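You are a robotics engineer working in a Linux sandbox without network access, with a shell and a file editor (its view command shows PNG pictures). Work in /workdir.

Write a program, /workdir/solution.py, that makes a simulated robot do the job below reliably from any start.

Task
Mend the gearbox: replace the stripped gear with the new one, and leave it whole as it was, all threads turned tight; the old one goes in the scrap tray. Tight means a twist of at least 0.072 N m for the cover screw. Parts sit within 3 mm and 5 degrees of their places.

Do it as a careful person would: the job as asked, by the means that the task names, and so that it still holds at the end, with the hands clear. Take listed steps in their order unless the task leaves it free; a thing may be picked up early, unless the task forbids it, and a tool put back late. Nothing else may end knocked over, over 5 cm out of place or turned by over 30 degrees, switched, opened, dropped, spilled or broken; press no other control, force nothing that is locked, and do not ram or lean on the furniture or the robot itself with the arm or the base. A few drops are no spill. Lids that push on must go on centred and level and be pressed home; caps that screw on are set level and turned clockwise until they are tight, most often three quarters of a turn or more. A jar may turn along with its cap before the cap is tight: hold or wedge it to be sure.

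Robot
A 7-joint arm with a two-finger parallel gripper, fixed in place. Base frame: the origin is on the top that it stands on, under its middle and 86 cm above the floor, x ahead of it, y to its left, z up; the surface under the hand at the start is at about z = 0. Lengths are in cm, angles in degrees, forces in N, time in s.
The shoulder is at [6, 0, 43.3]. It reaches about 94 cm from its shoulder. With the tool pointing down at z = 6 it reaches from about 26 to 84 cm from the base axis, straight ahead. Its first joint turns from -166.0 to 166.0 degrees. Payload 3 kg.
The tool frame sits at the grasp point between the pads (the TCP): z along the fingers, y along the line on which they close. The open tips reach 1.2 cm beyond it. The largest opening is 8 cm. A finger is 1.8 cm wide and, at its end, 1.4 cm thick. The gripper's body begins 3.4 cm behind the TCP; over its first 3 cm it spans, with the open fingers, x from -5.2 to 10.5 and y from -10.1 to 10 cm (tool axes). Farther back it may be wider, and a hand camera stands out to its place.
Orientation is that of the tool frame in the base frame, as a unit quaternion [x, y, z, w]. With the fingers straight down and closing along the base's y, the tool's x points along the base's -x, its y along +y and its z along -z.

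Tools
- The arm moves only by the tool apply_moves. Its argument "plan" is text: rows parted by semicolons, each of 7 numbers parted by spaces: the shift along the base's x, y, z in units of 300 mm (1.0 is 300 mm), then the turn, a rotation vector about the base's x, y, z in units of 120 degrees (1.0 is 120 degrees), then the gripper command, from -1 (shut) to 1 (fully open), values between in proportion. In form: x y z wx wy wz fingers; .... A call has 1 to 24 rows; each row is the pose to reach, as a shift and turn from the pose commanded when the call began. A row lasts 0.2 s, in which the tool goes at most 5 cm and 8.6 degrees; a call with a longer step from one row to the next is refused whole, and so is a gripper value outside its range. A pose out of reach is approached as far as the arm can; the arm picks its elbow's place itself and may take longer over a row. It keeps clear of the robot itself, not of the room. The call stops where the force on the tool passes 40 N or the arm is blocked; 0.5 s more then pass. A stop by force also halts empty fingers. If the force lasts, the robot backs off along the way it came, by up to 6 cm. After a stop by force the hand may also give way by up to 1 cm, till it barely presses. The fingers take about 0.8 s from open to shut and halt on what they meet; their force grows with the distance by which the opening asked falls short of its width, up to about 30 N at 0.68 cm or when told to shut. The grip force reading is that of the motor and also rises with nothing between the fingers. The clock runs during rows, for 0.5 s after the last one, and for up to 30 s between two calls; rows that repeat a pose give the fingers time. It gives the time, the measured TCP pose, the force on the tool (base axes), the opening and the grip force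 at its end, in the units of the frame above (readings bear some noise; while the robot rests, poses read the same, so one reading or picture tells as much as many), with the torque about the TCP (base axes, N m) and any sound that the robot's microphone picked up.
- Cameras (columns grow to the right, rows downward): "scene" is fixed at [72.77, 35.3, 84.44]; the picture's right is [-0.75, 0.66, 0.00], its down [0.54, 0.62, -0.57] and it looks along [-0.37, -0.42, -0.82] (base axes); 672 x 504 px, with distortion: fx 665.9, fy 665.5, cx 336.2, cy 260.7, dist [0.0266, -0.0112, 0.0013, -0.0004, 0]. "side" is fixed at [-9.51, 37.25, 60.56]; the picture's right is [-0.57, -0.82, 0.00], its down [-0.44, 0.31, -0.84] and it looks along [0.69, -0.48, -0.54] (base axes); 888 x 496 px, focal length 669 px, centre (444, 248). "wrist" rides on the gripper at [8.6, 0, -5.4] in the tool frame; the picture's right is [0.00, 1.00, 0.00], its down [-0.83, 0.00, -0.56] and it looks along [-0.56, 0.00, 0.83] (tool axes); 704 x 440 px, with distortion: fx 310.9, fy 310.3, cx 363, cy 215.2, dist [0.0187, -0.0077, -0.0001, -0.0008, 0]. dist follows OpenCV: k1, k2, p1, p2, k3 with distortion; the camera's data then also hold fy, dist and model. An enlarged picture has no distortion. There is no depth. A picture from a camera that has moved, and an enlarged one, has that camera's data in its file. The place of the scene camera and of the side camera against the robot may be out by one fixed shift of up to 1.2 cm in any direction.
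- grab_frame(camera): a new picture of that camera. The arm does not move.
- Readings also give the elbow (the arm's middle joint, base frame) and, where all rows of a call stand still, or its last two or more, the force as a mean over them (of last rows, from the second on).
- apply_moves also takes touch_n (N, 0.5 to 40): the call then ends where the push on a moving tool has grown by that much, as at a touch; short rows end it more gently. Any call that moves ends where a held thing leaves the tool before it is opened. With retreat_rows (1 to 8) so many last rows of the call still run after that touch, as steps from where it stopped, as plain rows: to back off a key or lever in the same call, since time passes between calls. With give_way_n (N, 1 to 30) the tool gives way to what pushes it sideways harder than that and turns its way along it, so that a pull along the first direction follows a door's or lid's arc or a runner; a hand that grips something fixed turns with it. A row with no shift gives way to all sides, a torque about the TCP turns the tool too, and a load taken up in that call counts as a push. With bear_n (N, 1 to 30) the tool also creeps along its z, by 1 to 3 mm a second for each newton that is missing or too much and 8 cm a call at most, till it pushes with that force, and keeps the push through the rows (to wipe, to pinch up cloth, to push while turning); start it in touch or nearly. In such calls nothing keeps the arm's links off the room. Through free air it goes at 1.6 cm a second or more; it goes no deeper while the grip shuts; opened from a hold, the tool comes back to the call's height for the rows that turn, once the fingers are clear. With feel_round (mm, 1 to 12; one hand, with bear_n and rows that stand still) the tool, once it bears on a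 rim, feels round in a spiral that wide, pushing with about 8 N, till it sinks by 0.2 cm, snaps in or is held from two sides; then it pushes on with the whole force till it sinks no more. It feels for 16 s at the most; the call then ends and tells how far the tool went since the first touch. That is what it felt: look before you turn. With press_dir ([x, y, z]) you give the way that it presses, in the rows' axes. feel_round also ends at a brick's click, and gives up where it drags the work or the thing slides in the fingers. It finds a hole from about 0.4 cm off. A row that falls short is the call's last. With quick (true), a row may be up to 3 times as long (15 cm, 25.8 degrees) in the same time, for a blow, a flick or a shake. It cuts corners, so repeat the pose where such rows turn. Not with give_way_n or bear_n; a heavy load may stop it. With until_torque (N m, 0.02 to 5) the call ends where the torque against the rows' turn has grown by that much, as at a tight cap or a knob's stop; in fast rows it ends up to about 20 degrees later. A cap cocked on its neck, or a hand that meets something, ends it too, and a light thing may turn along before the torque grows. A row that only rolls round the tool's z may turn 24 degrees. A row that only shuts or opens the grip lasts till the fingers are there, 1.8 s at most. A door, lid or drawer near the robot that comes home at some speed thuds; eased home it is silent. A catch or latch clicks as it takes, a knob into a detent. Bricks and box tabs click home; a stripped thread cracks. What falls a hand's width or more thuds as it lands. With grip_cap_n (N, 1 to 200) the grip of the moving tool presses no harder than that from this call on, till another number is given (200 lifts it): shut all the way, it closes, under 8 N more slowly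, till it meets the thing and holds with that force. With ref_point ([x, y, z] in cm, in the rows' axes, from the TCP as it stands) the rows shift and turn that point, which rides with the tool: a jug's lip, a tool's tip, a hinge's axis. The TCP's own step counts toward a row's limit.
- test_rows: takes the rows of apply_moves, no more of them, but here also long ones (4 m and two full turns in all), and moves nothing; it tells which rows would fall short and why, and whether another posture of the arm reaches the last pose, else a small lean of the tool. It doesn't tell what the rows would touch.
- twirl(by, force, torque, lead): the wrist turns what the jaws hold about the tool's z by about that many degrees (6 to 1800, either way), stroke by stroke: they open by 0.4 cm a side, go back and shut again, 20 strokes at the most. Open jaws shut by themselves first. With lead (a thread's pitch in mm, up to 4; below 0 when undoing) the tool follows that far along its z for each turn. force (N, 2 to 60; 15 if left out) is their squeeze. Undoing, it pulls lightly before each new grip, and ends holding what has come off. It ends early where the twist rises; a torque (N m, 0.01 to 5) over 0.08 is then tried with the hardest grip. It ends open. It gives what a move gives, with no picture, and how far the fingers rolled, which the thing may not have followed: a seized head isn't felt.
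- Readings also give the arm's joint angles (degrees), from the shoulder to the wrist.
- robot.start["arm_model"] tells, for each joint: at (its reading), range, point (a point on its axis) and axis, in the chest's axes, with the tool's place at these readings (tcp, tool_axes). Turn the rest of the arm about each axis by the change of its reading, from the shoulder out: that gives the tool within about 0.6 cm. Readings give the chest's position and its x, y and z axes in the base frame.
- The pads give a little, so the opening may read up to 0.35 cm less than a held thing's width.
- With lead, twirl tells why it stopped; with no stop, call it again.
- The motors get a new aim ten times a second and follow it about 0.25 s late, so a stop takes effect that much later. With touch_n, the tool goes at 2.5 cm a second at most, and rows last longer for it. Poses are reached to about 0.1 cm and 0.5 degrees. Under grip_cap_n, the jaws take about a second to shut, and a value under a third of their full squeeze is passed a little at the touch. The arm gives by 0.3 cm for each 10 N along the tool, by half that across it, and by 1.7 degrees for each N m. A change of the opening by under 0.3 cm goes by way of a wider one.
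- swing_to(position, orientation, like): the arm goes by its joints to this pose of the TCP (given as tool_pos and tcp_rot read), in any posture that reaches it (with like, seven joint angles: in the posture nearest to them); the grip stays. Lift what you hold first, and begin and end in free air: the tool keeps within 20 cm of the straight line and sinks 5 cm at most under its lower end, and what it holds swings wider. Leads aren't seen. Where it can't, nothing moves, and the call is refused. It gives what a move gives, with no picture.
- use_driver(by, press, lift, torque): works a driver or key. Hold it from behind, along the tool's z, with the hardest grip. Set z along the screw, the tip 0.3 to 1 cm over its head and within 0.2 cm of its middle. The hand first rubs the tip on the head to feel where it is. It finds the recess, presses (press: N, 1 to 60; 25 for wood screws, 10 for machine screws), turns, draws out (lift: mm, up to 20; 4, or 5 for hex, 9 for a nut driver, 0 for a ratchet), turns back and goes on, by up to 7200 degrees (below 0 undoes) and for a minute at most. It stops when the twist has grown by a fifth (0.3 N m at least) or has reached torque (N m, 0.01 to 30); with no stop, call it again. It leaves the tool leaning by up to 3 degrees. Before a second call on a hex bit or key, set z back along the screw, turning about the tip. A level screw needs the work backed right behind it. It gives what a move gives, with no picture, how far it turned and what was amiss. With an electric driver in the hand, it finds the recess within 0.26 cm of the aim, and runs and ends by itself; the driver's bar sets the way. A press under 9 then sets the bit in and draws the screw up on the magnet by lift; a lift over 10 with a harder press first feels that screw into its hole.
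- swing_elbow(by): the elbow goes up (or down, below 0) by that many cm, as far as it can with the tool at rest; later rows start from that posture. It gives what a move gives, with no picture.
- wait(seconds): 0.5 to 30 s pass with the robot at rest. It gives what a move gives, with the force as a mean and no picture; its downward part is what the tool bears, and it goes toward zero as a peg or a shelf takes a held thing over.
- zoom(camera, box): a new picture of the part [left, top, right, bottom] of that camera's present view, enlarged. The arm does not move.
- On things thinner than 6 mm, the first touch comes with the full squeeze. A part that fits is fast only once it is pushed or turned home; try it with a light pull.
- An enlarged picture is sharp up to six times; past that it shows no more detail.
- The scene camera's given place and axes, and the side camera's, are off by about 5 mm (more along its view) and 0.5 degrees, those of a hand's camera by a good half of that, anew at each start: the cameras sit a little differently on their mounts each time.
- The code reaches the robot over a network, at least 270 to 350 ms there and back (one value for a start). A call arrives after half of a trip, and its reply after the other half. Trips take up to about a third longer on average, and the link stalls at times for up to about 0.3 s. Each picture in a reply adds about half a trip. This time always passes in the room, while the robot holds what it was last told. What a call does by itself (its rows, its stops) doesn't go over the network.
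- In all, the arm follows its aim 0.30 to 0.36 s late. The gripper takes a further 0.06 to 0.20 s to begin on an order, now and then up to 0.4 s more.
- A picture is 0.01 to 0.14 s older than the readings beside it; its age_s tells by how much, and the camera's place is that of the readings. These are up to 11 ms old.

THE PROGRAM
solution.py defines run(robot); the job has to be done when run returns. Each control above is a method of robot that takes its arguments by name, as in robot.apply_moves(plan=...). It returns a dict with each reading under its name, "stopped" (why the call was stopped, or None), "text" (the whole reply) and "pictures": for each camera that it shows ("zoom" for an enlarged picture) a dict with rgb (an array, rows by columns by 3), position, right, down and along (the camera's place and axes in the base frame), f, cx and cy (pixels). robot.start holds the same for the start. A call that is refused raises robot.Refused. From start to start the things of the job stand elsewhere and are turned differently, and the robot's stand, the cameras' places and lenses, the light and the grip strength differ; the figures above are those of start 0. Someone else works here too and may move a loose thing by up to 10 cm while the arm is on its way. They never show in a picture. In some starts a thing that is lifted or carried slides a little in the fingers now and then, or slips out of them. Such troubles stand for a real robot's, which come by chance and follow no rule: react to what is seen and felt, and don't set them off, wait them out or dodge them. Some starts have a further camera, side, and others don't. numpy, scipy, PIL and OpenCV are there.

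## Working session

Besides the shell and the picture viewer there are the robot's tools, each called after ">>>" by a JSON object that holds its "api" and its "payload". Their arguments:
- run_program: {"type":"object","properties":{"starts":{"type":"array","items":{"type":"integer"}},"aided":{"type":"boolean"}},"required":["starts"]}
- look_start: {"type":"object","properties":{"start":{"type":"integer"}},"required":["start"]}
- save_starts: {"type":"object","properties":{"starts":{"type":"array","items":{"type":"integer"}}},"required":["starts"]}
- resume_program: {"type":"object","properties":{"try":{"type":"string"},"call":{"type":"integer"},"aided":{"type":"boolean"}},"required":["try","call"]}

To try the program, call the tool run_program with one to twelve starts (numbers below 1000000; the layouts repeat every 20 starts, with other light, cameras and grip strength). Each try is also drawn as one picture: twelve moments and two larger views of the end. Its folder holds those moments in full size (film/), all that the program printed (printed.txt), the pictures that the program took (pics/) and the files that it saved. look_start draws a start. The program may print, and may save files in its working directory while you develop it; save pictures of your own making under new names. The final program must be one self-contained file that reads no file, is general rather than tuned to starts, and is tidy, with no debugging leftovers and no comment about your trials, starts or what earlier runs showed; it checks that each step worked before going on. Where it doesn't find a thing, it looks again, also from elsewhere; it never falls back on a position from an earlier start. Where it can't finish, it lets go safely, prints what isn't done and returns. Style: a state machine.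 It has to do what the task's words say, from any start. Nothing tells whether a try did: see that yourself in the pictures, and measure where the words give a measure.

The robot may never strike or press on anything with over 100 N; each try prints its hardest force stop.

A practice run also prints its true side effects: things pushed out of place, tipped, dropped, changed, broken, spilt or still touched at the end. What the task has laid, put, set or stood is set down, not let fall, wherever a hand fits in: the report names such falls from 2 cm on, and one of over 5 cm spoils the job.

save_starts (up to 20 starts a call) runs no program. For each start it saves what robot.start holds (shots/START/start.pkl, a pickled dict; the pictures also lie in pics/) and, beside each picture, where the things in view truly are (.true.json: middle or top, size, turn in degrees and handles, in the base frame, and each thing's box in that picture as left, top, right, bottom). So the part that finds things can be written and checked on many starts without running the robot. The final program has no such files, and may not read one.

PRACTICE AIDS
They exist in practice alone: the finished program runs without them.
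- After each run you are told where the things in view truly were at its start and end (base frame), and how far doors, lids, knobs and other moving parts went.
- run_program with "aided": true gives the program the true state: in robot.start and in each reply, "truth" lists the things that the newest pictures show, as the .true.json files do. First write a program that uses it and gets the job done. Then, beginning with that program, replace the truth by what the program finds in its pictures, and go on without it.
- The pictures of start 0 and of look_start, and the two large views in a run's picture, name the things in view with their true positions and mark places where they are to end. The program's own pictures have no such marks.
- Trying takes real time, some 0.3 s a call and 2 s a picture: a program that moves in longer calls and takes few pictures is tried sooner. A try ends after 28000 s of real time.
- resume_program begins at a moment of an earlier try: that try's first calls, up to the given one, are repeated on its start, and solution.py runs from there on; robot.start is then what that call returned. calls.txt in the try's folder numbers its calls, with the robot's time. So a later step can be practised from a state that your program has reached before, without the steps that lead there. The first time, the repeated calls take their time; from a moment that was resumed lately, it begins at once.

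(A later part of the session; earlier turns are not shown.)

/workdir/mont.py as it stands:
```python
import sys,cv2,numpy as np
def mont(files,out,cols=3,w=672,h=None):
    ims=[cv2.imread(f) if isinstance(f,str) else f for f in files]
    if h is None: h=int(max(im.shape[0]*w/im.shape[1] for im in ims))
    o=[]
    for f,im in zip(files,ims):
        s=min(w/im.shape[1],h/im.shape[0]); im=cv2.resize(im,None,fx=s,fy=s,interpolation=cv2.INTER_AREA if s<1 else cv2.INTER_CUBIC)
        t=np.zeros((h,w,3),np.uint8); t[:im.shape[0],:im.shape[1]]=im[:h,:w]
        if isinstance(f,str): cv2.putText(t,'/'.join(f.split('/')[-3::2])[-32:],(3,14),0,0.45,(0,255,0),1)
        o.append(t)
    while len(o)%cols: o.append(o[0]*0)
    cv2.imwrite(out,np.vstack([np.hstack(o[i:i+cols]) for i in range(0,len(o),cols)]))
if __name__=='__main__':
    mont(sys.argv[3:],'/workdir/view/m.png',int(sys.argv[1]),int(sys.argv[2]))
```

```bash
cd /workdir; for k in 0 7; do grep -A2 -E "^(out|in|over|pull)" runs/008_start$k/log.txt | grep -v "8.2\] yaw\|^--\|back\|STOP"| sed 's/q \[[^]]*\]//; s/{.*//' | cut -c1-130 | grep -v "tilt 0 \[7.[789]"; done; python3 mont.py 4 440 $(ls runs/008_start7/pics/*zoom.png) 
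```

```text
pull t 91.9 p [58.18, -4.92, 10.24]  F [-0.3, -0.4, 0.0] T [0.0, 0.02, -0.04] w 0.71 ff 30.0 
pull t 101.3 p [58.18, -4.93, 10.33]  F [0.8, 0.0, 1.0] T [0.03, 0.03, 0.01] w 0.78 ff 29.9 
pull t 110.8 p [58.2, -4.92, 10.31]  F [-4.0, -3.5, 0.6] T [0.0, 0.05, 0.06] w 0.75 ff 30.3 
pull t 120.8 p [58.16, -5.02, 10.37]  F [-2.5, -0.8, 0.6] T [-0.01, 0.05, 0.03] w 0.75 ff 30.1 
pull t 130.3 p [58.15, -5.06, 10.41]  F [1.2, 0.1, -0.3] T [-0.01, 0.01, 0.01] w 0.76 ff 30.8 
pull t 140.1 p [58.15, -4.89, 11.05]  F [1.0, -0.7, -0.6] T [-0.01, -0.03, 0.03] w 0.76 ff 29.6 
     cover screw [58.2, -4.9, 9.3] yaw 12.0 tilt 0 [8.5, 10.1]
out t 140.1 p [58.15, -4.89, 11.05] yaw -108.1 J [-67.7, 60.2, 59.1, 123.1, -79.3, 51.6, -208.2] E [23.8, -24.59, 55.48] [360.0, 0
     cover screw [58.7, -1.6, 11.1] yaw 117.0 tilt 3 [10.3, 11.9]
over t 160.6 p [75.5, -5.66, 4.8]  F [-0.4, 0.5, 0.0] T [-0.03, 0.04, 0.01] w 0.75 ff 30.5 
in t 164.8 p [75.46, -5.59, 3.19]  F [0.6, 1.0, 0.9] T [-0.01, -0.02, -0.01] w 0.75 ff 30.4 
     cover screw [75.4, -5.6, 1.4] yaw 117.0 tilt 1 [0.6, 2.2]
pull t 249.3 p [43.58, -4.96, 10.24]  F [0.4, -1.0, 1.0] T [0.0, 0.0, 0.0] w 0.76 ff 29.8 
     cover screw [75.4, -5.6, 1.4] yaw 117.0 tilt 0 [0.6, 2.2]
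pull t 260.2 p [43.59, -4.92, 10.29]  F [-0.6, 0.0, 0.6] T [-0.01, -0.01, 0.0] w 0.8 ff 29.9 
     cover screw [75.4, -5.6, 1.4] yaw 117.0 tilt 0 [0.6, 2.2]
pull t 269.9 p [43.59, -4.89, 10.34]  F [-0.8, -1.2, 0.6] T [-0.03, 0.0, 0.02] w 0.78 ff 30.1 
     cover screw [75.4, -5.6, 1.4] yaw 117.0 tilt 0 [0.6, 2.2]
pull t 279.4 p [43.6, -4.86, 10.38]  F [-0.1, -0.1, -0.1] T [-0.02, 0.0, 0.03] w 0.78 ff 29.8 
     cover screw [75.4, -5.6, 1.4] yaw 117.0 tilt 0 [0.6, 2.2]
pull t 289.2 p [43.61, -4.86, 10.36]  F [-0.6, 0.2, 0.3] T [-0.01, 0.02, -0.04] w 0.77 ff 30.3 
     cover screw [75.4, -5.6, 1.4] yaw 117.0 tilt 0 [0.6, 2.2]
pull t 298.8 p [43.58, -5.01, 11.08]  F [1.0, 0.5, 0.4] T [0.01, 0.02, 0.01] w 0.75 ff 30.1 
     cover screw [75.4, -5.6, 1.4] yaw 117.0 tilt 0 [0.6, 2.2]
     cover screw [43.6, -5.0, 9.3] yaw 5.0 tilt 0 [8.5, 10.1]
out t 298.8 p [43.58, -5.01, 11.08] yaw -111.0 J [-83.3, 47.9, 58.6, 147.6, -87.6, 40.1, -198.1] E [15.78, -25.09, 61.37] [320.0, 
     cover screw [75.4, -5.6, 1.4] yaw 117.0 tilt 0 [0.6, 2.2]
     cover screw [58.9, -1.8, 11.1] yaw 116.0 tilt 1 [10.3, 11.9]
over t 318.8 p [71.51, -5.76, 4.71]  F [-0.1, 0.3, 0.7] T [0.0, -0.02, -0.02] w 0.75 ff 30.4 
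in t 322.7 p [71.62, -5.74, 3.21]  F [-0.3, 0.1, 0.7] T [0.01, -0.02, -0.03] w 0.75 ff 30.1 
     cover screw [75.4, -5.6, 1.4] yaw 117.0 tilt 0 [0.6, 2.2]
     cover screw [71.6, -5.8, 1.4] yaw 116.0 tilt 0 [0.6, 2.2]
pull t 92.6 p [4.87, 63.14, 10.29]  F [-0.1, -1.9, 0.2] T [-0.01, 0.12, -0.02] w 0.72 ff 34.3 
pull t 102.4 p [4.86, 63.12, 10.2]  F [-1.3, -5.1, 1.0] T [-0.09, 0.03, 0.01] w 0.78 ff 33.4 
pull t 112.9 p [4.79, 63.05, 10.41]  F [0.2, 0.1, 0.2] T [-0.06, -0.04, -0.02] w 0.73 ff 33.8 
pull t 122.7 p [4.9, 63.21, 10.89]  F [-0.4, 0.9, 0.6] T [-0.01, -0.03, 0.03] w 0.78 ff 34.4 
     cover screw [4.9, 63.2, 9.2] yaw 35.0 tilt 0 [8.4, 10.0]
out t 122.7 p [4.9, 63.21, 10.89] yaw -125.6 J [96.9, 43.8, -5.8, 106.0, 7.8, 30.2, -148.4] E [3.44, 27.58, 60.75] [300.0, -100.0]
     cover screw [1.7, 63.9, 11.4] yaw -109.0 tilt 1 [10.6, 12.2]
over t 139.2 p [5.54, 79.7, 10.25]  F [0.4, -0.3, -0.2] T [-0.01, -0.04, 0.01] w 0.72 ff 33.5 
in t 143.4 p [5.62, 79.41, 8.74]  F [-0.1, 0.2, 0.2] T [-0.02, -0.02, 0.01] w 0.72 ff 33.9 
     cover screw [5.6, 79.5, 7.0] yaw -111.0 tilt 0 [6.2, 7.8]
pull t 231.9 p [4.87, 48.55, 10.24]  F [0.8, 0.7, 0.0] T [0.0, 0.02, 0.01] w 0.75 ff 33.7 
     cover screw [5.6, 79.5, 2.6] yaw -110.0 tilt 0 [1.8, 3.4]
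pull t 241.2 p [4.91, 48.59, 10.3]  F [-0.5, 0.3, -0.8] T [-0.01, -0.03, 0.01] w 0.75 ff 33.7 
     cover screw [5.6, 79.5, 2.6] yaw -110.0 tilt 0 [1.8, 3.4]
pull t 250.8 p [4.92, 48.6, 10.28]  F [0.5, -0.7, 0.3] T [-0.01, 0.0, -0.01] w 0.77 ff 34.3 
     cover screw [5.6, 79.5, 2.6] yaw -110.0 tilt 0 [1.8, 3.4]
pull t 260.2 p [4.93, 48.61, 10.38]  F [0.8, -0.1, 0.6] T [0.02, -0.02, 0.02] w 0.73 ff 33.5 
     cover screw [5.6, 79.5, 2.6] yaw -110.0 tilt 0 [1.8, 3.4]
pull t 270.2 p [4.86, 48.66, 10.88]  F [0.4, 0.9, -0.1] T [0.0, -0.01, 0.02] w 0.78 ff 34.3 
     cover screw [5.6, 79.5, 2.6] yaw -110.0 tilt 0 [1.8, 3.4]
     cover screw [4.8, 48.6, 9.2] yaw 58.0 tilt 0 [8.4, 10.0]
out t 270.2 p [4.86, 48.66, 10.88] yaw -125.6 J [80.9, 29.6, 7.6, 136.9, -17.1, 13.5, -130.2] E [8.45, 22.34, 66.74] [300.0, -110.
     cover screw [5.6, 79.5, 2.6] yaw -110.0 tilt 0 [1.8, 3.4]
     cover screw [1.6, 63.9, 11.4] yaw -86.0 tilt 1 [10.6, 12.2]
over t 286.5 p [5.68, 76.52, 4.66]  F [-0.4, 0.6, -0.6] T [0.02, 0.01, 0.0] w 0.78 ff 34.2 
in t 291.0 p [5.68, 76.48, 3.04]  F [0.3, 0.4, 0.6] T [-0.01, 0.0, 0.04] w 0.78 ff 33.4 
     cover screw [5.6, 79.5, 2.6] yaw -110.0 tilt 0 [1.8, 3.4]
     cover screw [5.7, 76.6, 1.4] yaw -86.0 tilt 1 [0.6, 2.2]
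```

View /workdir/view/m.png

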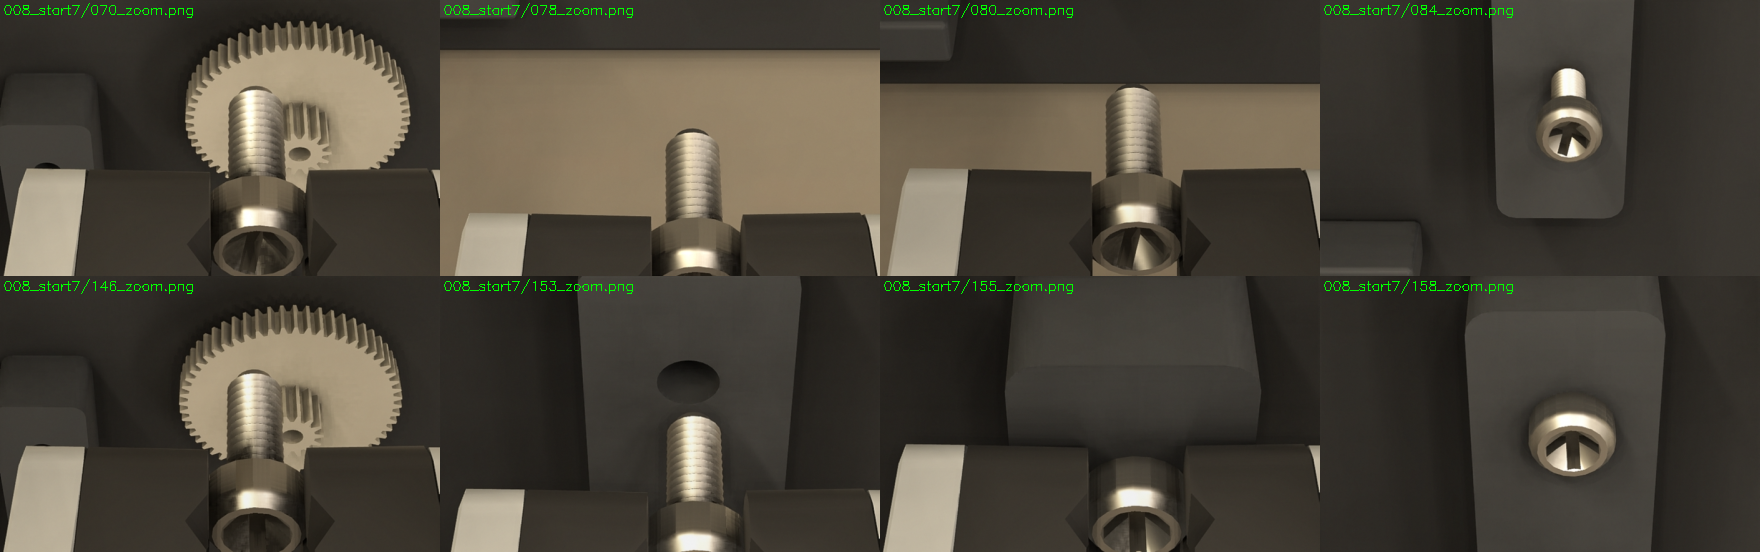

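```bash
cd /workdir
cat > core.py <<'E'
import cv2
import numpy as np
from scipy.optimize import least_squares
from scipy.spatial.transform import Rotation

UP = np.array([0.0, 0.0, 1.0])
FINGERS_DOWN = np.diag([-1.0, 1.0, -1.0])
WRIST_MIDDLE = -45.0     # middle of joint 7's range
WRIST_SHARE = 0.85       # part of a roll that joint 7 takes
ELBOW_LEAN = 25.0


class Trouble(Exception):
    """A step did not go as planned."""


def turn(degrees):
    return Rotation.from_rotvec(UP * degrees, degrees=True).as_matrix()


def wrap(degrees, period=360.0):
    return (degrees + period / 2) % period - period / 2


def heading(vector):
    return np.degrees(np.arctan2(vector[1], vector[0]))


class Arm:
    """Moves of the upright tool, given as absolute positions and yaws."""

    def __init__(self, robot):
        self.robot = robot
        self.model = robot.start.get("arm_model")
        self.reading = robot.start
        self.opening = robot.start["gripper_width"]
        self.yaw = 0.0
        self.take_measured_aim()

    @property
    def position(self):
        return np.array(self.reading["tool_pos"], float)

    @property
    def axes(self):
        return Rotation.from_quat(self.reading["tcp_rot"]).as_matrix()

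    @property
    def width(self):
        return self.reading["gripper_width"]

    @property
    def wrist(self):
        return self.reading["joint angles"][6]

    def take_measured_aim(self):
        self.aim, self.aim_axes = self.position, self.axes
        self.yaw += wrap(heading(-self.axes[:, 0]) - self.yaw)

    def follow(self, rows, **options):
        """Runs rows of (position, yaw, opening); gives why they stopped, if they did."""
        plan = []
        for position, yaw, opening in rows:
            spin = Rotation.from_matrix(turn(yaw) @ FINGERS_DOWN @ self.aim_axes.T).as_rotvec(degrees=True)
            if abs(spin[2] - (yaw - self.yaw)) > 180:
                spin *= 1 - 360 / np.linalg.norm(spin)
            numbers = [*(position - self.aim) / 30, *spin / 120, np.clip(opening / 4 - 1, -1, 1)]
            plan.append(" ".join(f"{number:.5f}" for number in numbers))
        self.reading = self.robot.apply_moves(plan=";".join(plan), **options)
        stopped = self.reading["stopped"]
        short = any(key.startswith("out of reach") for key in self.reading)
        goal, yaw, self.opening = rows[-1]
        if stopped and "as was asked" in stopped and abs(yaw - self.yaw) < 1:
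            way = (goal - self.aim) / np.linalg.norm(goal - self.aim)
            self.aim = self.aim + way * (way @ (self.position - self.aim))
        elif stopped or short or "bear_n" in options:
            self.yaw = (self.yaw + yaw) / 2
            self.take_measured_aim()
        else:
            self.aim, self.yaw, self.aim_axes = np.array(goal, float), yaw, turn(yaw) @ FINGERS_DOWN
        return "out of reach" if short and not stopped else stopped

    def line(self, goal, yaw, step, start=None):
        start, start_yaw = start or (self.aim, self.yaw)
        count = int(max(1, np.ceil(np.linalg.norm(goal - start) / step), np.ceil(abs(yaw - start_yaw) / 7.5)))
        return [(start + (goal - start) * part, start_yaw + (yaw - start_yaw) * part, self.opening)
                for part in np.arange(1, count + 1) / count]

    def move(self, *goals, yaw=None, step=3.5):
        """Goes through free air by straight lines; the yaw changes along the last one."""
        rows, start = [], (self.aim, self.yaw)
        for index, goal in enumerate(goals, 1):
            end_yaw = yaw if yaw is not None and index == len(goals) else self.yaw
            rows += self.line(np.array(goal, float), end_yaw, step, start)
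            start = rows[-1][:2]
        rows.append(rows[-1])
        for first in range(0, len(rows), 24):
            stopped = self.follow(rows[first:first + 24])
            if stopped:
                raise Trouble(f"a move was stopped: {stopped}")
        if np.linalg.norm(self.reading["force"]) < 2.0:
            self.aim += 0.3 * (self.position - self.aim)

    def rise_to(self, z, step=2.0):
        self.move([*self.aim[:2], z], step=step)

    def settle(self, goal, within=0.05, tries=4):
        """Corrects until the measured position is close above the goal."""
        for _ in range(tries):
            error = goal - self.position
            if np.linalg.norm(error[:2]) <= within:
                return
            self.move(goal + 0.4 * error * [1, 1, 0])

    def press_to(self, z, force, step=0.15):
        """Goes straight up or down to z; gives whether it touched something before."""
        rows = self.line(np.array([*self.aim[:2], z]), self.yaw, max(step, abs(z - self.aim[2]) / 23))
        stopped = self.follow(rows, touch_n=force)
        if stopped and "as was asked" not in stopped:
            raise Trouble(f"a careful move was stopped: {stopped}")
        return bool(stopped)

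    def roll(self, yaw, climb=0.0, **options):
        """Turns about the tool's own axis; gives why it stopped, if it did."""
        count = int(max(1, np.ceil(abs(yaw - self.yaw) / 22)))
        return self.follow([(self.aim + UP * climb * part, self.yaw + (yaw - self.yaw) * part, self.opening)
                            for part in np.arange(1, count + 1) / count], **options)

    def yaw_for_wrist(self, angle):
        return self.yaw + (self.wrist - angle) / WRIST_SHARE

    def easy_yaw(self, yaw):
        """The same direction, by the turn that keeps joint 7 nearest to its middle."""
        middle = self.yaw_for_wrist(WRIST_MIDDLE)
        return middle + wrap(yaw - middle)

    def jaws(self, opening):
        self.follow([(self.aim, self.yaw, opening)] * 2)
        self.opening = opening

    def chain(self, angles):
        """The tool's position and axes and the joints' places at these joint angles."""
        axes, origin, joints = np.eye(3), np.array(self.reading["chest position"], float), []
        for angle, at, point, axis in zip(angles, self.model["at"], self.model["point"], self.model["axis"]):
            joints.append(origin + axes @ point)
            step = Rotation.from_rotvec((angle - at) * np.array(axis), degrees=True).as_matrix()
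            origin = origin + axes @ (point - step @ point)
            axes = axes @ step
        return origin + axes @ self.model["tcp"], axes @ np.array(self.model["tool_axes"]).T, joints

    def elbow_lean(self, angles):
        joints = self.chain(angles)[2]
        reach, elbow = joints[5] - joints[0], joints[3] - joints[0]
        left = np.cross(UP, reach)
        over = np.cross(reach, left)
        return np.degrees(np.arctan2(elbow @ left / np.linalg.norm(left), elbow @ over / np.linalg.norm(over)))

    def take_posture(self, position, yaw):
        """Swings to a pose with the elbow leaning to the left, clear of the singular postures."""
        axes = turn(yaw) @ FINGERS_DOWN

        def misfit(angles):
            at, at_axes, _ = self.chain(angles)
            return np.r_[at - position, 30 * Rotation.from_matrix(at_axes @ axes.T).as_rotvec(),
                         0.1 * (self.elbow_lean(angles) - ELBOW_LEAN)]

        guess = [heading(position - self.reading["chest position"]) + 50, 30, -40, 130, 50, 30, WRIST_MIDDLE]
        angles = least_squares(misfit, guess, bounds=np.array(self.model["range"]).T).x
        self.reading = self.robot.swing_to(position=[float(x) for x in position], like=angles.tolist(),
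                                           orientation=Rotation.from_matrix(axes).as_quat().tolist())
        self.yaw = yaw
        self.take_measured_aim()
E
cat > dbg.py <<'E'

import pickle
np.set_printoptions(precision=2,suppress=True,linewidth=160)
_log=open('log.txt','w',buffering=1)
def log(*a): _log.write(' '.join(map(str,a))+'\n')
_SKIP=('clock','tool_pos','tcp_rot','force','ft_torque','gripper_width','finger_force','text','truth','pictures','joint angles','elbow','chest position','chest axes','arm_model',"joints allow a turn about the tool's z of",'stops so far')
def say(a,tag='',*names):
    l=a.reading; log(tag,'t',l['clock'],'p',l['tool_pos'],'aim',(a.aim-a.position).round(2),'yaw %.0f'%a.yaw,'j7',a.wrist,'F',l['force'],'Tz',l['ft_torque'][2],'w',l['gripper_width'],(l['stopped'] or '').split('; the comm')[0][-60:],{k:v for k,v in l.items() if not k.startswith('stopped') and k not in _SKIP} or '')
    for t in l.get('truth',[]):
        if 'centre' in t and any(n in t['name'] for n in names): log('      ',t['name'],t['centre'],'yaw',t['yaw'],'tilt',t['tilt'],t['foot_top_z'])
SHOTS=[]
_c={}
def zoom_at(a,P,size,cam='wrist'):
    if cam not in _c: _c[cam]=(a.robot.grab_frame(camera=cam)['pictures'][cam],a.position,a.axes)
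    c,p0,R0=_c[cam]; C=np.array([c['right'],c['down'],c['along']]).T; t=c['position']
    if cam=='wrist': C=a.axes@R0.T@C; t=a.position+a.axes@R0.T@(t-p0)
    q=C.T@(np.array(P)-t); u=c['cx']+c['f']*q[0]/q[2]; v=c['cy']+c['f']*q[1]/q[2]
    H,W=c['rgb'].shape[:2]; hw=min(W/2,max(c['f']*size/q[2]/2,W/12)); hh=hw*H/W
    u=np.clip(u,hw,W-hw); v=np.clip(v,hh,H-hh)
    r=a.robot.zoom(camera=cam,box=[int(u-hw),int(v-hh),int(u+hw),int(v+hh)]); SHOTS.append(r['pictures']['zoom'])
    if 'truth' in r: a.reading['truth']=r['truth']
def dump(): pickle.dump(SHOTS,open('shots.pkl','wb'))
def frame_of(robot):
    T={t['name']:t for t in robot.grab_frame(camera='scene')['truth']+robot.start['truth'] if 'centre' in t}
    b=T['black gear']; psi=0 if abs(b['centre'][1]+4.9)<.3 else 90
    G=np.array(b['centre'])-turn(psi)@[2.8,0,0]; G[2]=0
    return (lambda u,v,z:G+turn(psi)@[u,v,z]),psi,T
E
cat > e.py <<'E'
def run(robot):
    a=Arm(robot); W,psi,T=frame_of(robot)
    a.rise_to(34); a.move(W(10,0,32),yaw=psi); a.take_posture(W(10,0,24),psi)
    a.jaws(1.7); a.move(W(7.3,0,14))
    for u in (7.3,-7.3):
        a.move(W(u,0,13.2),W(u,0,10.4)); say(a,'above'); tot=0
        while tot<3200:
            st=a.roll(a.yaw_for_wrist(50)); assert not st
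            a.move(W(u,0,10.25)); a.settle(W(u,0,10.25),.1)
            if tot<600: a.press_to(9.6,3); say(a,' touch')
            else: a.move(W(u,0,10.03))
            a.jaws(0); st=a.roll(a.yaw+220,.05+(.05 if tot<600 else 0)); tot+=220; say(a,f'stroke {tot} lean {a.elbow_lean(a.reading["joint angles"]):.0f}')
            if tot>1900:
                z=a.aim[2]; held=a.press_to(z+.45,5,.1); say(a,'pull','cover screw')
                if not held:
                    a.press_to(z-.2,3,.1); say(a,'down'); a.jaws(1.7); a.rise_to(12); zoom_at(a,W(u,0,9),4); say(a,'left','cover screw'); break
            a.jaws(1.7); a.move(W(u,0,10.4))
        a.rise_to(13.2); a.roll(a.easy_yaw(psi))
    a.move(W(-3.12,0,13.2),yaw=a.easy_yaw(psi-90)); a.jaws(3.4); a.settle(W(-3.12,0,13.2)); a.press_to(9.6,3,.3); say(a,'on cover'); a.rise_to(a.aim[2]+.1)
    a.jaws(0); say(a,'bush'); zoom_at(a,W(-2,0,8),20)
    a.press_to(14,15,.2); say(a,'lifted','cover','brass'); zoom_at(a,W(-2,0,11),20); zoom_at(a,W(0,0,10),20,'side')
    a.move(W(19.5,-5.4,14),W(19.5,-5.4,5)); a.press_to(3,4); say(a,'rests','cover'); zoom_at(a,W(20,-5.4,2),20); a.jaws(3.4); a.rise_to(8); say(a,'left','cover'); zoom_at(a,W(22,-5.4,2),24)
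    a.move(W(19.5,-5.4,14),W(0,0,14)); zoom_at(a,W(0,0,7),18); a.move(W(-3.12,0,13.5),yaw=a.easy_yaw(psi)); a.jaws(2.2)
    a.settle(W(-3.12,0,13.2)); a.press_to(10,5,.3); a.jaws(0); say(a,'shaft'); a.press_to(13.5,15,.2); say(a,'lifted','gear'); zoom_at(a,W(-3,0,10),10); zoom_at(a,W(-3,0,9),10,'side')
    a.move(W(8,10,13.5),W(8,10,5.5)); zoom_at(a,W(8,10,2),10); a.press_to(4,4); say(a,'down','brass'); a.jaws(2.2); a.rise_to(8); say(a,'left','brass'); zoom_at(a,W(8,10,2),10)
    a.move(W(8,10,14),W(0,0,13)); zoom_at(a,W(0,0,7),12); a.move(W(0,0,13),yaw=a.easy_yaw(psi-90)); zoom_at(a,W(0,0,7),16); a.move(W(0,0,13),yaw=a.easy_yaw(psi)); say(a,'end','gear')
    dump()
E
cat core.py dbg.py e.py > solution.py
```

```text
(no output)
```

>>> {"api": "run_program", "payload": {"starts": [0,5,7], "aided": true}}

```text
start 0: the program ran to its end; ended at 411 s after 210 calls; force stops 0; side effects: none; picture: runs/009_start0/film.png
truly, at the start (base frame, cm): black gear middle [53.7, -4.9, 6.4], turned 180.0 degrees; new gear middle [69.9, -0.4, 1.5], turned 180.0 degrees; brass output gear middle [47.8, -4.9, 8.4], turned 180.0 degrees; gearbox cover middle [50.9, -4.9, 8.9], turned 180.0 degrees; cover screw middle [58.2, -4.9, 8.2], turned -180.0 degrees; cover screw middle [43.6, -4.9, 8.2], turned -180.0 degrees; stripped gear middle [50.9, -4.9, 6.7], turned 180.0 degrees; scrap tray top [25.4, -10.6, 0.4], turned -172.0 degrees; leaflet middle [46.0, -32.2, 13.3], turned -171.0 degrees; scrap tray middle [25.4, -10.6, 1.3], turned -172.0 degrees; cross screwdriver middle [24.6, -0.7, 1.5], turned 175.0 degrees; black wall adapter middle [65.0, -55.3, 17.0], turned 180.0 degrees
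truly, at the end (base frame, cm): black gear middle [53.7, -4.9, 6.4], turned 180.0 degrees; new gear middle [69.9, -0.4, 1.5], turned 180.0 degrees; brass output gear middle [59.0, 5.1, 2.8], turned -180.0 degrees; gearbox cover middle [73.6, -10.4, 2.7], turned -180.0 degrees; cover screw middle [80.8, -10.3, 2.0], turned -150.0 degrees; cover screw middle [66.3, -10.3, 2.0], turned -146.0 degrees; stripped gear middle [50.9, -4.9, 6.7], turned 180.0 degrees; scrap tray top [25.4, -10.6, 0.4], turned -172.0 degrees; leaflet middle [46.0, -32.2, 13.3], turned -171.0 degrees; cross screwdriver middle [24.6, -0.7, 1.5], turned 175.0 degrees; scrap tray middle [25.4, -10.6, 1.3], turned -172.0 degrees

start 5: the program crashed; ended at 194 s after 98 calls; force stops 1, the hardest at 40 N; side effects: gb cover is still touched; picture: runs/009_start5/film.png
truly, at the start (base frame, cm): black gear middle [38.7, -4.9, 6.4], turned 180.0 degrees; new gear middle [54.9, -0.4, 1.5], turned 180.0 degrees; brass output gear middle [32.8, -4.9, 8.4], turned 180.0 degrees; gearbox cover middle [35.9, -4.9, 8.9], turned 180.0 degrees; cover screw middle [43.2, -4.9, 8.2], turned 180.0 degrees; cover screw middle [28.6, -4.9, 8.2], turned 180.0 degrees; stripped gear middle [35.9, -4.9, 6.7], turned 180.0 degrees; scrap tray top [23.4, -13.8, 0.4], turned 160.0 degrees; cross screwdriver middle [23.1, 2.6, 1.5], turned -147.0 degrees; scrap tray middle [23.4, -13.8, 1.3], turned 160.0 degrees
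truly, at the end (base frame, cm): black gear middle [38.7, -4.9, 6.4], turned 180.0 degrees; new gear middle [54.9, -0.4, 1.5], turned 180.0 degrees; brass output gear middle [32.8, -4.9, 8.4], turned 180.0 degrees; gearbox cover middle [35.9, -4.9, 8.9], turned -179.0 degrees; cover screw middle [43.2, -4.9, 8.7], turned -146.0 degrees; cover screw middle [28.6, -4.9, 8.2], turned 39.0 degrees; stripped gear middle [35.9, -4.9, 6.7], turned 180.0 degrees; scrap tray top [23.4, -13.8, 0.4], turned 160.0 degrees; cross screwdriver middle [23.1, 2.6, 1.5], turned -147.0 degrees; scrap tray middle [23.4, -13.8, 1.3], turned 160.0 degrees; leaflet middle [37.1, -34.9, 13.3], turned 177.0 degrees
Traceback (most recent call last):
  File "solution.py", line 209, in run
    if tot<600: a.press_to(9.6,3); say(a,' touch')
                ~~~~~~~~~~^^^^^^^
  File "solution.py", line 120, in press_to
    raise Trouble(f"a careful move was stopped: {stopped}")
<run_path>.Trouble: a careful move was stopped: stopped in row 5: the force on the tool passed its limit at 40 N (the readings are from after the stop); the commanded pose is now the measured one

start 7: the program ran to its end; ended at 406 s after 202 calls; force stops 0; side effects: none; picture: runs/009_start7/film.png
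truly, at the start (base frame, cm): black gear middle [4.9, 58.7, 6.4], turned -90.0 degrees; new gear middle [0.4, 74.9, 1.5], turned -90.0 degrees; brass output gear middle [4.9, 52.8, 8.4], turned -90.0 degrees; gearbox cover middle [4.9, 55.9, 8.9], turned -90.0 degrees; cover screw middle [4.9, 63.2, 8.2], turned -90.0 degrees; cover screw middle [4.9, 48.6, 8.2], turned -90.0 degrees; stripped gear middle [4.9, 55.9, 6.7], turned -90.0 degrees; scrap tray top [8.0, 32.1, 0.4], turned -90.0 degrees; scrap tray middle [8.0, 32.1, 1.3], turned -90.0 degrees; leaflet middle [28.7, 51.9, 13.3], turned -92.0 degrees; cross screwdriver middle [-6.9, 34.7, 1.5], turned -113.0 degrees
truly, at the end (base frame, cm): black gear middle [4.9, 58.7, 6.4], turned -90.0 degrees; new gear middle [0.4, 74.9, 1.5], turned -90.0 degrees; brass output gear middle [-5.1, 64.0, 2.8], turned -90.0 degrees; gearbox cover middle [10.2, 78.6, 2.7], turned -90.0 degrees; cover screw middle [10.3, 85.9, 2.0], turned -59.0 degrees; cover screw middle [10.3, 71.3, 2.0], turned -58.0 degrees; stripped gear middle [4.9, 55.9, 6.7], turned -90.0 degrees; scrap tray top [8.0, 32.1, 0.4], turned -90.0 degrees; leaflet middle [28.7, 51.9, 13.3], turned -92.0 degrees; cross screwdriver middle [-6.9, 34.7, 1.5], turned -113.0 degrees; scrap tray middle [8.0, 32.1, 1.3], turned -90.0 degrees
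```

```bash
cd /workdir; tail -n 14 runs/009_start5/log.txt | cut -c1-190; echo; sed -n '1,12p' runs/009_start0/log.txt | cut -c1-170;  tail -n 28 runs/009_start0/log.txt | cut -c1-170 | grep -v "black\|new gear"; python3 mont.py 4 480 $(ls runs/009_start0/pics/*zoom.png | tail -n 12)
```

```text
pull t 143.3 p [43.2, -4.95, 10.13] aim [0.   0.05 0.  ] yaw 72 j7 -137.5 F [-1.1, 0.2, 0.5] Tz 0.0 w 0.79 row 5: the force on the tool changed by as much as was asked 
       cover screw [43.2, -4.9, 8.6] yaw -7.0 tilt 0 [7.8, 9.4]
       cover screw [28.6, -4.9, 8.2] yaw 180.0 tilt 0 [7.4, 9.0]
stroke 2200 lean 37 t 157.1 p [43.23, -4.93, 10.15] aim [-0.05  0.05 -0.08] yaw 71 j7 -137.7 F [0.1, 0.8, -0.4] Tz 0.0 w 0.79  
pull t 159.1 p [43.24, -4.92, 10.57] aim [-0.06  0.04 -0.05] yaw 71 j7 -137.1 F [-1.3, -1.1, 0.0] Tz 0.02 w 0.79  
       cover screw [43.2, -4.9, 9.2] yaw -146.0 tilt 0 [8.4, 10.0]
       cover screw [28.6, -4.9, 8.2] yaw 180.0 tilt 0 [7.4, 9.0]
down t 161.3 p [43.21, -4.92, 10.09] aim [-0.03  0.04  0.  ] yaw 71 j7 -137.8 F [0.4, 0.7, 0.1] Tz 0.02 w 0.78 row 7: the force on the tool changed by as much as was asked 
left t 164.5 p [43.23, -4.91, 11.95] aim [-0.03  0.02  0.04] yaw 71 j7 -135.1 F [0.0, -0.4, -0.4] Tz 0.01 w 1.69  
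       cover screw [43.2, -4.9, 8.7] yaw -146.0 tilt 0 [7.9, 9.5]
       cover screw [28.6, -4.9, 8.2] yaw 180.0 tilt 0 [7.4, 9.0]
above t 171.2 p [28.67, -5.01, 10.28] aim [-0.05  0.08  0.08] yaw 0 j7 -83.7 F [-0.6, 0.1, -0.3] Tz -0.02 w 1.69  
 touch t 178.6 p [28.6, -4.9, 9.84] aim [-0.03  0.02  0.  ] yaw -157 j7 60.5 F [0.4, 0.2, 0.9] Tz -0.01 w 1.69 row 5: the force on the tool changed by as much as was asked 
stroke 220 lean 52 t 183.7 p [28.58, -4.89, 9.98] aim [-0.01  0.01 -0.04] yaw 63 j7 -140.7 F [0.8, -0.6, -0.5] Tz -0.01 w 0.75  

above t 12.1 p [58.23, -4.73, 10.55] aim [-0.02 -0.12 -0.11] yaw 0 j7 -41.1 F [-0.3, -1.0, 0.9] Tz 0.02 w 1.76  
 touch t 17.5 p [58.21, -4.93, 9.85] aim [-0.01  0.02  0.  ] yaw -107 j7 57.6 F [1.0, -0.2, 0.6] Tz -0.02 w 1.76 row 5: the force on the tool changed by as much as was as
stroke 220 lean 10 t 22.1 p [58.17, -4.88, 9.89] aim [ 0.03 -0.03  0.06] yaw 113 j7 -139.1 F [-2.9, 1.1, 1.6] Tz -0.02 w 0.77  
 touch t 33.1 p [58.2, -4.91, 9.84] aim [-0.01  0.06  0.  ] yaw -110 j7 60.1 F [0.2, -0.4, 1.5] Tz 0.02 w 1.69 row 5: the force on the tool changed by as much as was aske
stroke 440 lean 11 t 38.2 p [58.25, -5.0, 9.9] aim [-0.06  0.15  0.04] yaw 110 j7 -138.7 F [1.4, -2.7, -2.3] Tz -0.02 w 0.8  
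 touch t 48.9 p [58.1, -4.87, 9.83] aim [ 0.12 -0.04  0.  ] yaw -111 j7 61.3 F [0.1, 0.1, -0.1] Tz 0.0 w 1.64 row 5: the force on the tool changed by as much as was asked
stroke 660 lean 11 t 53.6 p [58.18, -4.9, 9.9] aim [ 0.04 -0.01  0.03] yaw 109 j7 -138.2 F [-0.7, 0.4, -4.0] Tz -0.03 w 0.8  
stroke 880 lean 12 t 67.4 p [58.21, -4.93, 10.12] aim [ 0.    0.04 -0.03] yaw 109 j7 -137.6 F [-1.9, -5.4, 3.4] Tz 0.01 w 0.74  
stroke 1100 lean 12 t 81.7 p [58.22, -4.96, 10.12] aim [-0.01  0.07 -0.03] yaw 108 j7 -138.3 F [3.0, -1.6, -0.4] Tz -0.04 w 0.81  
stroke 1320 lean 13 t 98.7 p [58.21, -4.93, 10.08] aim [-0.    0.03  0.  ] yaw 107 j7 -138.1 F [-0.6, 3.4, -0.2] Tz -0.02 w 0.79  
stroke 1540 lean 13 t 115.5 p [58.22, -4.96, 10.12] aim [-0.01  0.08 -0.03] yaw 107 j7 -137.6 F [-0.9, -0.4, 1.7] Tz 0.02 w 0.76  
stroke 1760 lean 14 t 129.8 p [58.21, -4.9, 10.11] aim [-0.    0.   -0.02] yaw 106 j7 -137.3 F [-0.6, 0.8, 0.5] Tz -0.01 w 0.79  
       gearbox cover [51.0, -5.0, 12.9] yaw -180.0 tilt 2 [11.8, 14.1]
       cover screw [58.2, -4.9, 12.0] yaw -150.0 tilt 2 [11.2, 12.8]
       cover screw [43.7, -4.9, 12.4] yaw -146.0 tilt 2 [11.6, 13.3]
rests t 363.8 p [70.51, -10.37, 3.76] aim [-0.1   0.05  0.  ] yaw -90 j7 45.3 F [-0.5, -0.3, -0.1] Tz -0.01 w 2.15 ow 12: the force on the tool changed by as much as was 
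       gearbox cover [73.6, -10.4, 2.7] yaw -180.0 tilt 0 [1.8, 3.6]
       cover screw [80.8, -10.3, 2.0] yaw -150.0 tilt 0 [1.2, 2.8]
       cover screw [66.3, -10.3, 2.0] yaw -146.0 tilt 0 [1.2, 2.8]
left t 367.8 p [70.49, -10.25, 8.12] aim [-0.06 -0.05 -0.08] yaw -90 j7 46.1 F [-0.3, 0.3, 0.5] Tz 0.0 w 3.45  
       gearbox cover [73.6, -10.4, 2.7] yaw -180.0 tilt 0 [1.8, 3.6]
       cover screw [80.8, -10.3, 2.0] yaw -150.0 tilt 0 [1.2, 2.8]
       cover screw [66.3, -10.3, 2.0] yaw -146.0 tilt 0 [1.2, 2.8]
shaft t 383.8 p [47.68, -4.86, 9.98] aim [ 0.08 -0.02  0.02] yaw 0 j7 -60.6 F [0.5, -0.3, 0.0] Tz 0.05 w 0.94  {'mean force': [0.17, -0.31, 0.14]}
lifted t 388.4 p [47.76, -4.73, 13.39] aim [ 0.   -0.15  0.11] yaw 0 j7 -56.0 F [-0.1, 0.8, -1.6] Tz 0.01 w 0.94  
       brass output gear [47.9, -4.7, 11.8] yaw -180.0 tilt 0 [9.0, 14.6]
       gearbox cover [73.6, -10.4, 2.7] yaw -180.0 tilt 0 [1.8, 3.6]
       stripped gear [50.9, -4.9, 6.7] yaw 180.0 tilt 0 [5.6, 7.8]
down t 395.9 p [58.96, 5.12, 4.42] aim [-0.07  0.02  0.  ] yaw 0 j7 -40.4 F [0.0, 0.5, -1.5] Tz -0.01 w 0.94 ow 10: the force on the tool changed by as much as was asked 
       brass output gear [59.1, 5.1, 2.8] yaw -180.0 tilt 1 [0.0, 5.7]
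left t 399.3 p [58.82, 5.23, 8.16] aim [ 0.05 -0.06 -0.11] yaw 0 j7 -38.4 F [-0.3, 0.4, -0.1] Tz -0.01 w 2.16  
       brass output gear [59.0, 5.1, 2.8] yaw -180.0 tilt 0 [0.0, 5.6]
end t 411.0 p [50.95, -4.85, 13.05] aim [-0.03 -0.04 -0.04] yaw 0 j7 -53.5 F [0.9, 0.1, -0.4] Tz 0.01 w 2.16  
       brass output gear [59.0, 5.1, 2.8] yaw -180.0 tilt 0 [0.0, 5.6]
       gearbox cover [73.6, -10.4, 2.7] yaw -180.0 tilt 0 [1.8, 3.6]
       stripped gear [50.9, -4.9, 6.7] yaw 180.0 tilt 0 [5.6, 7.8]
```

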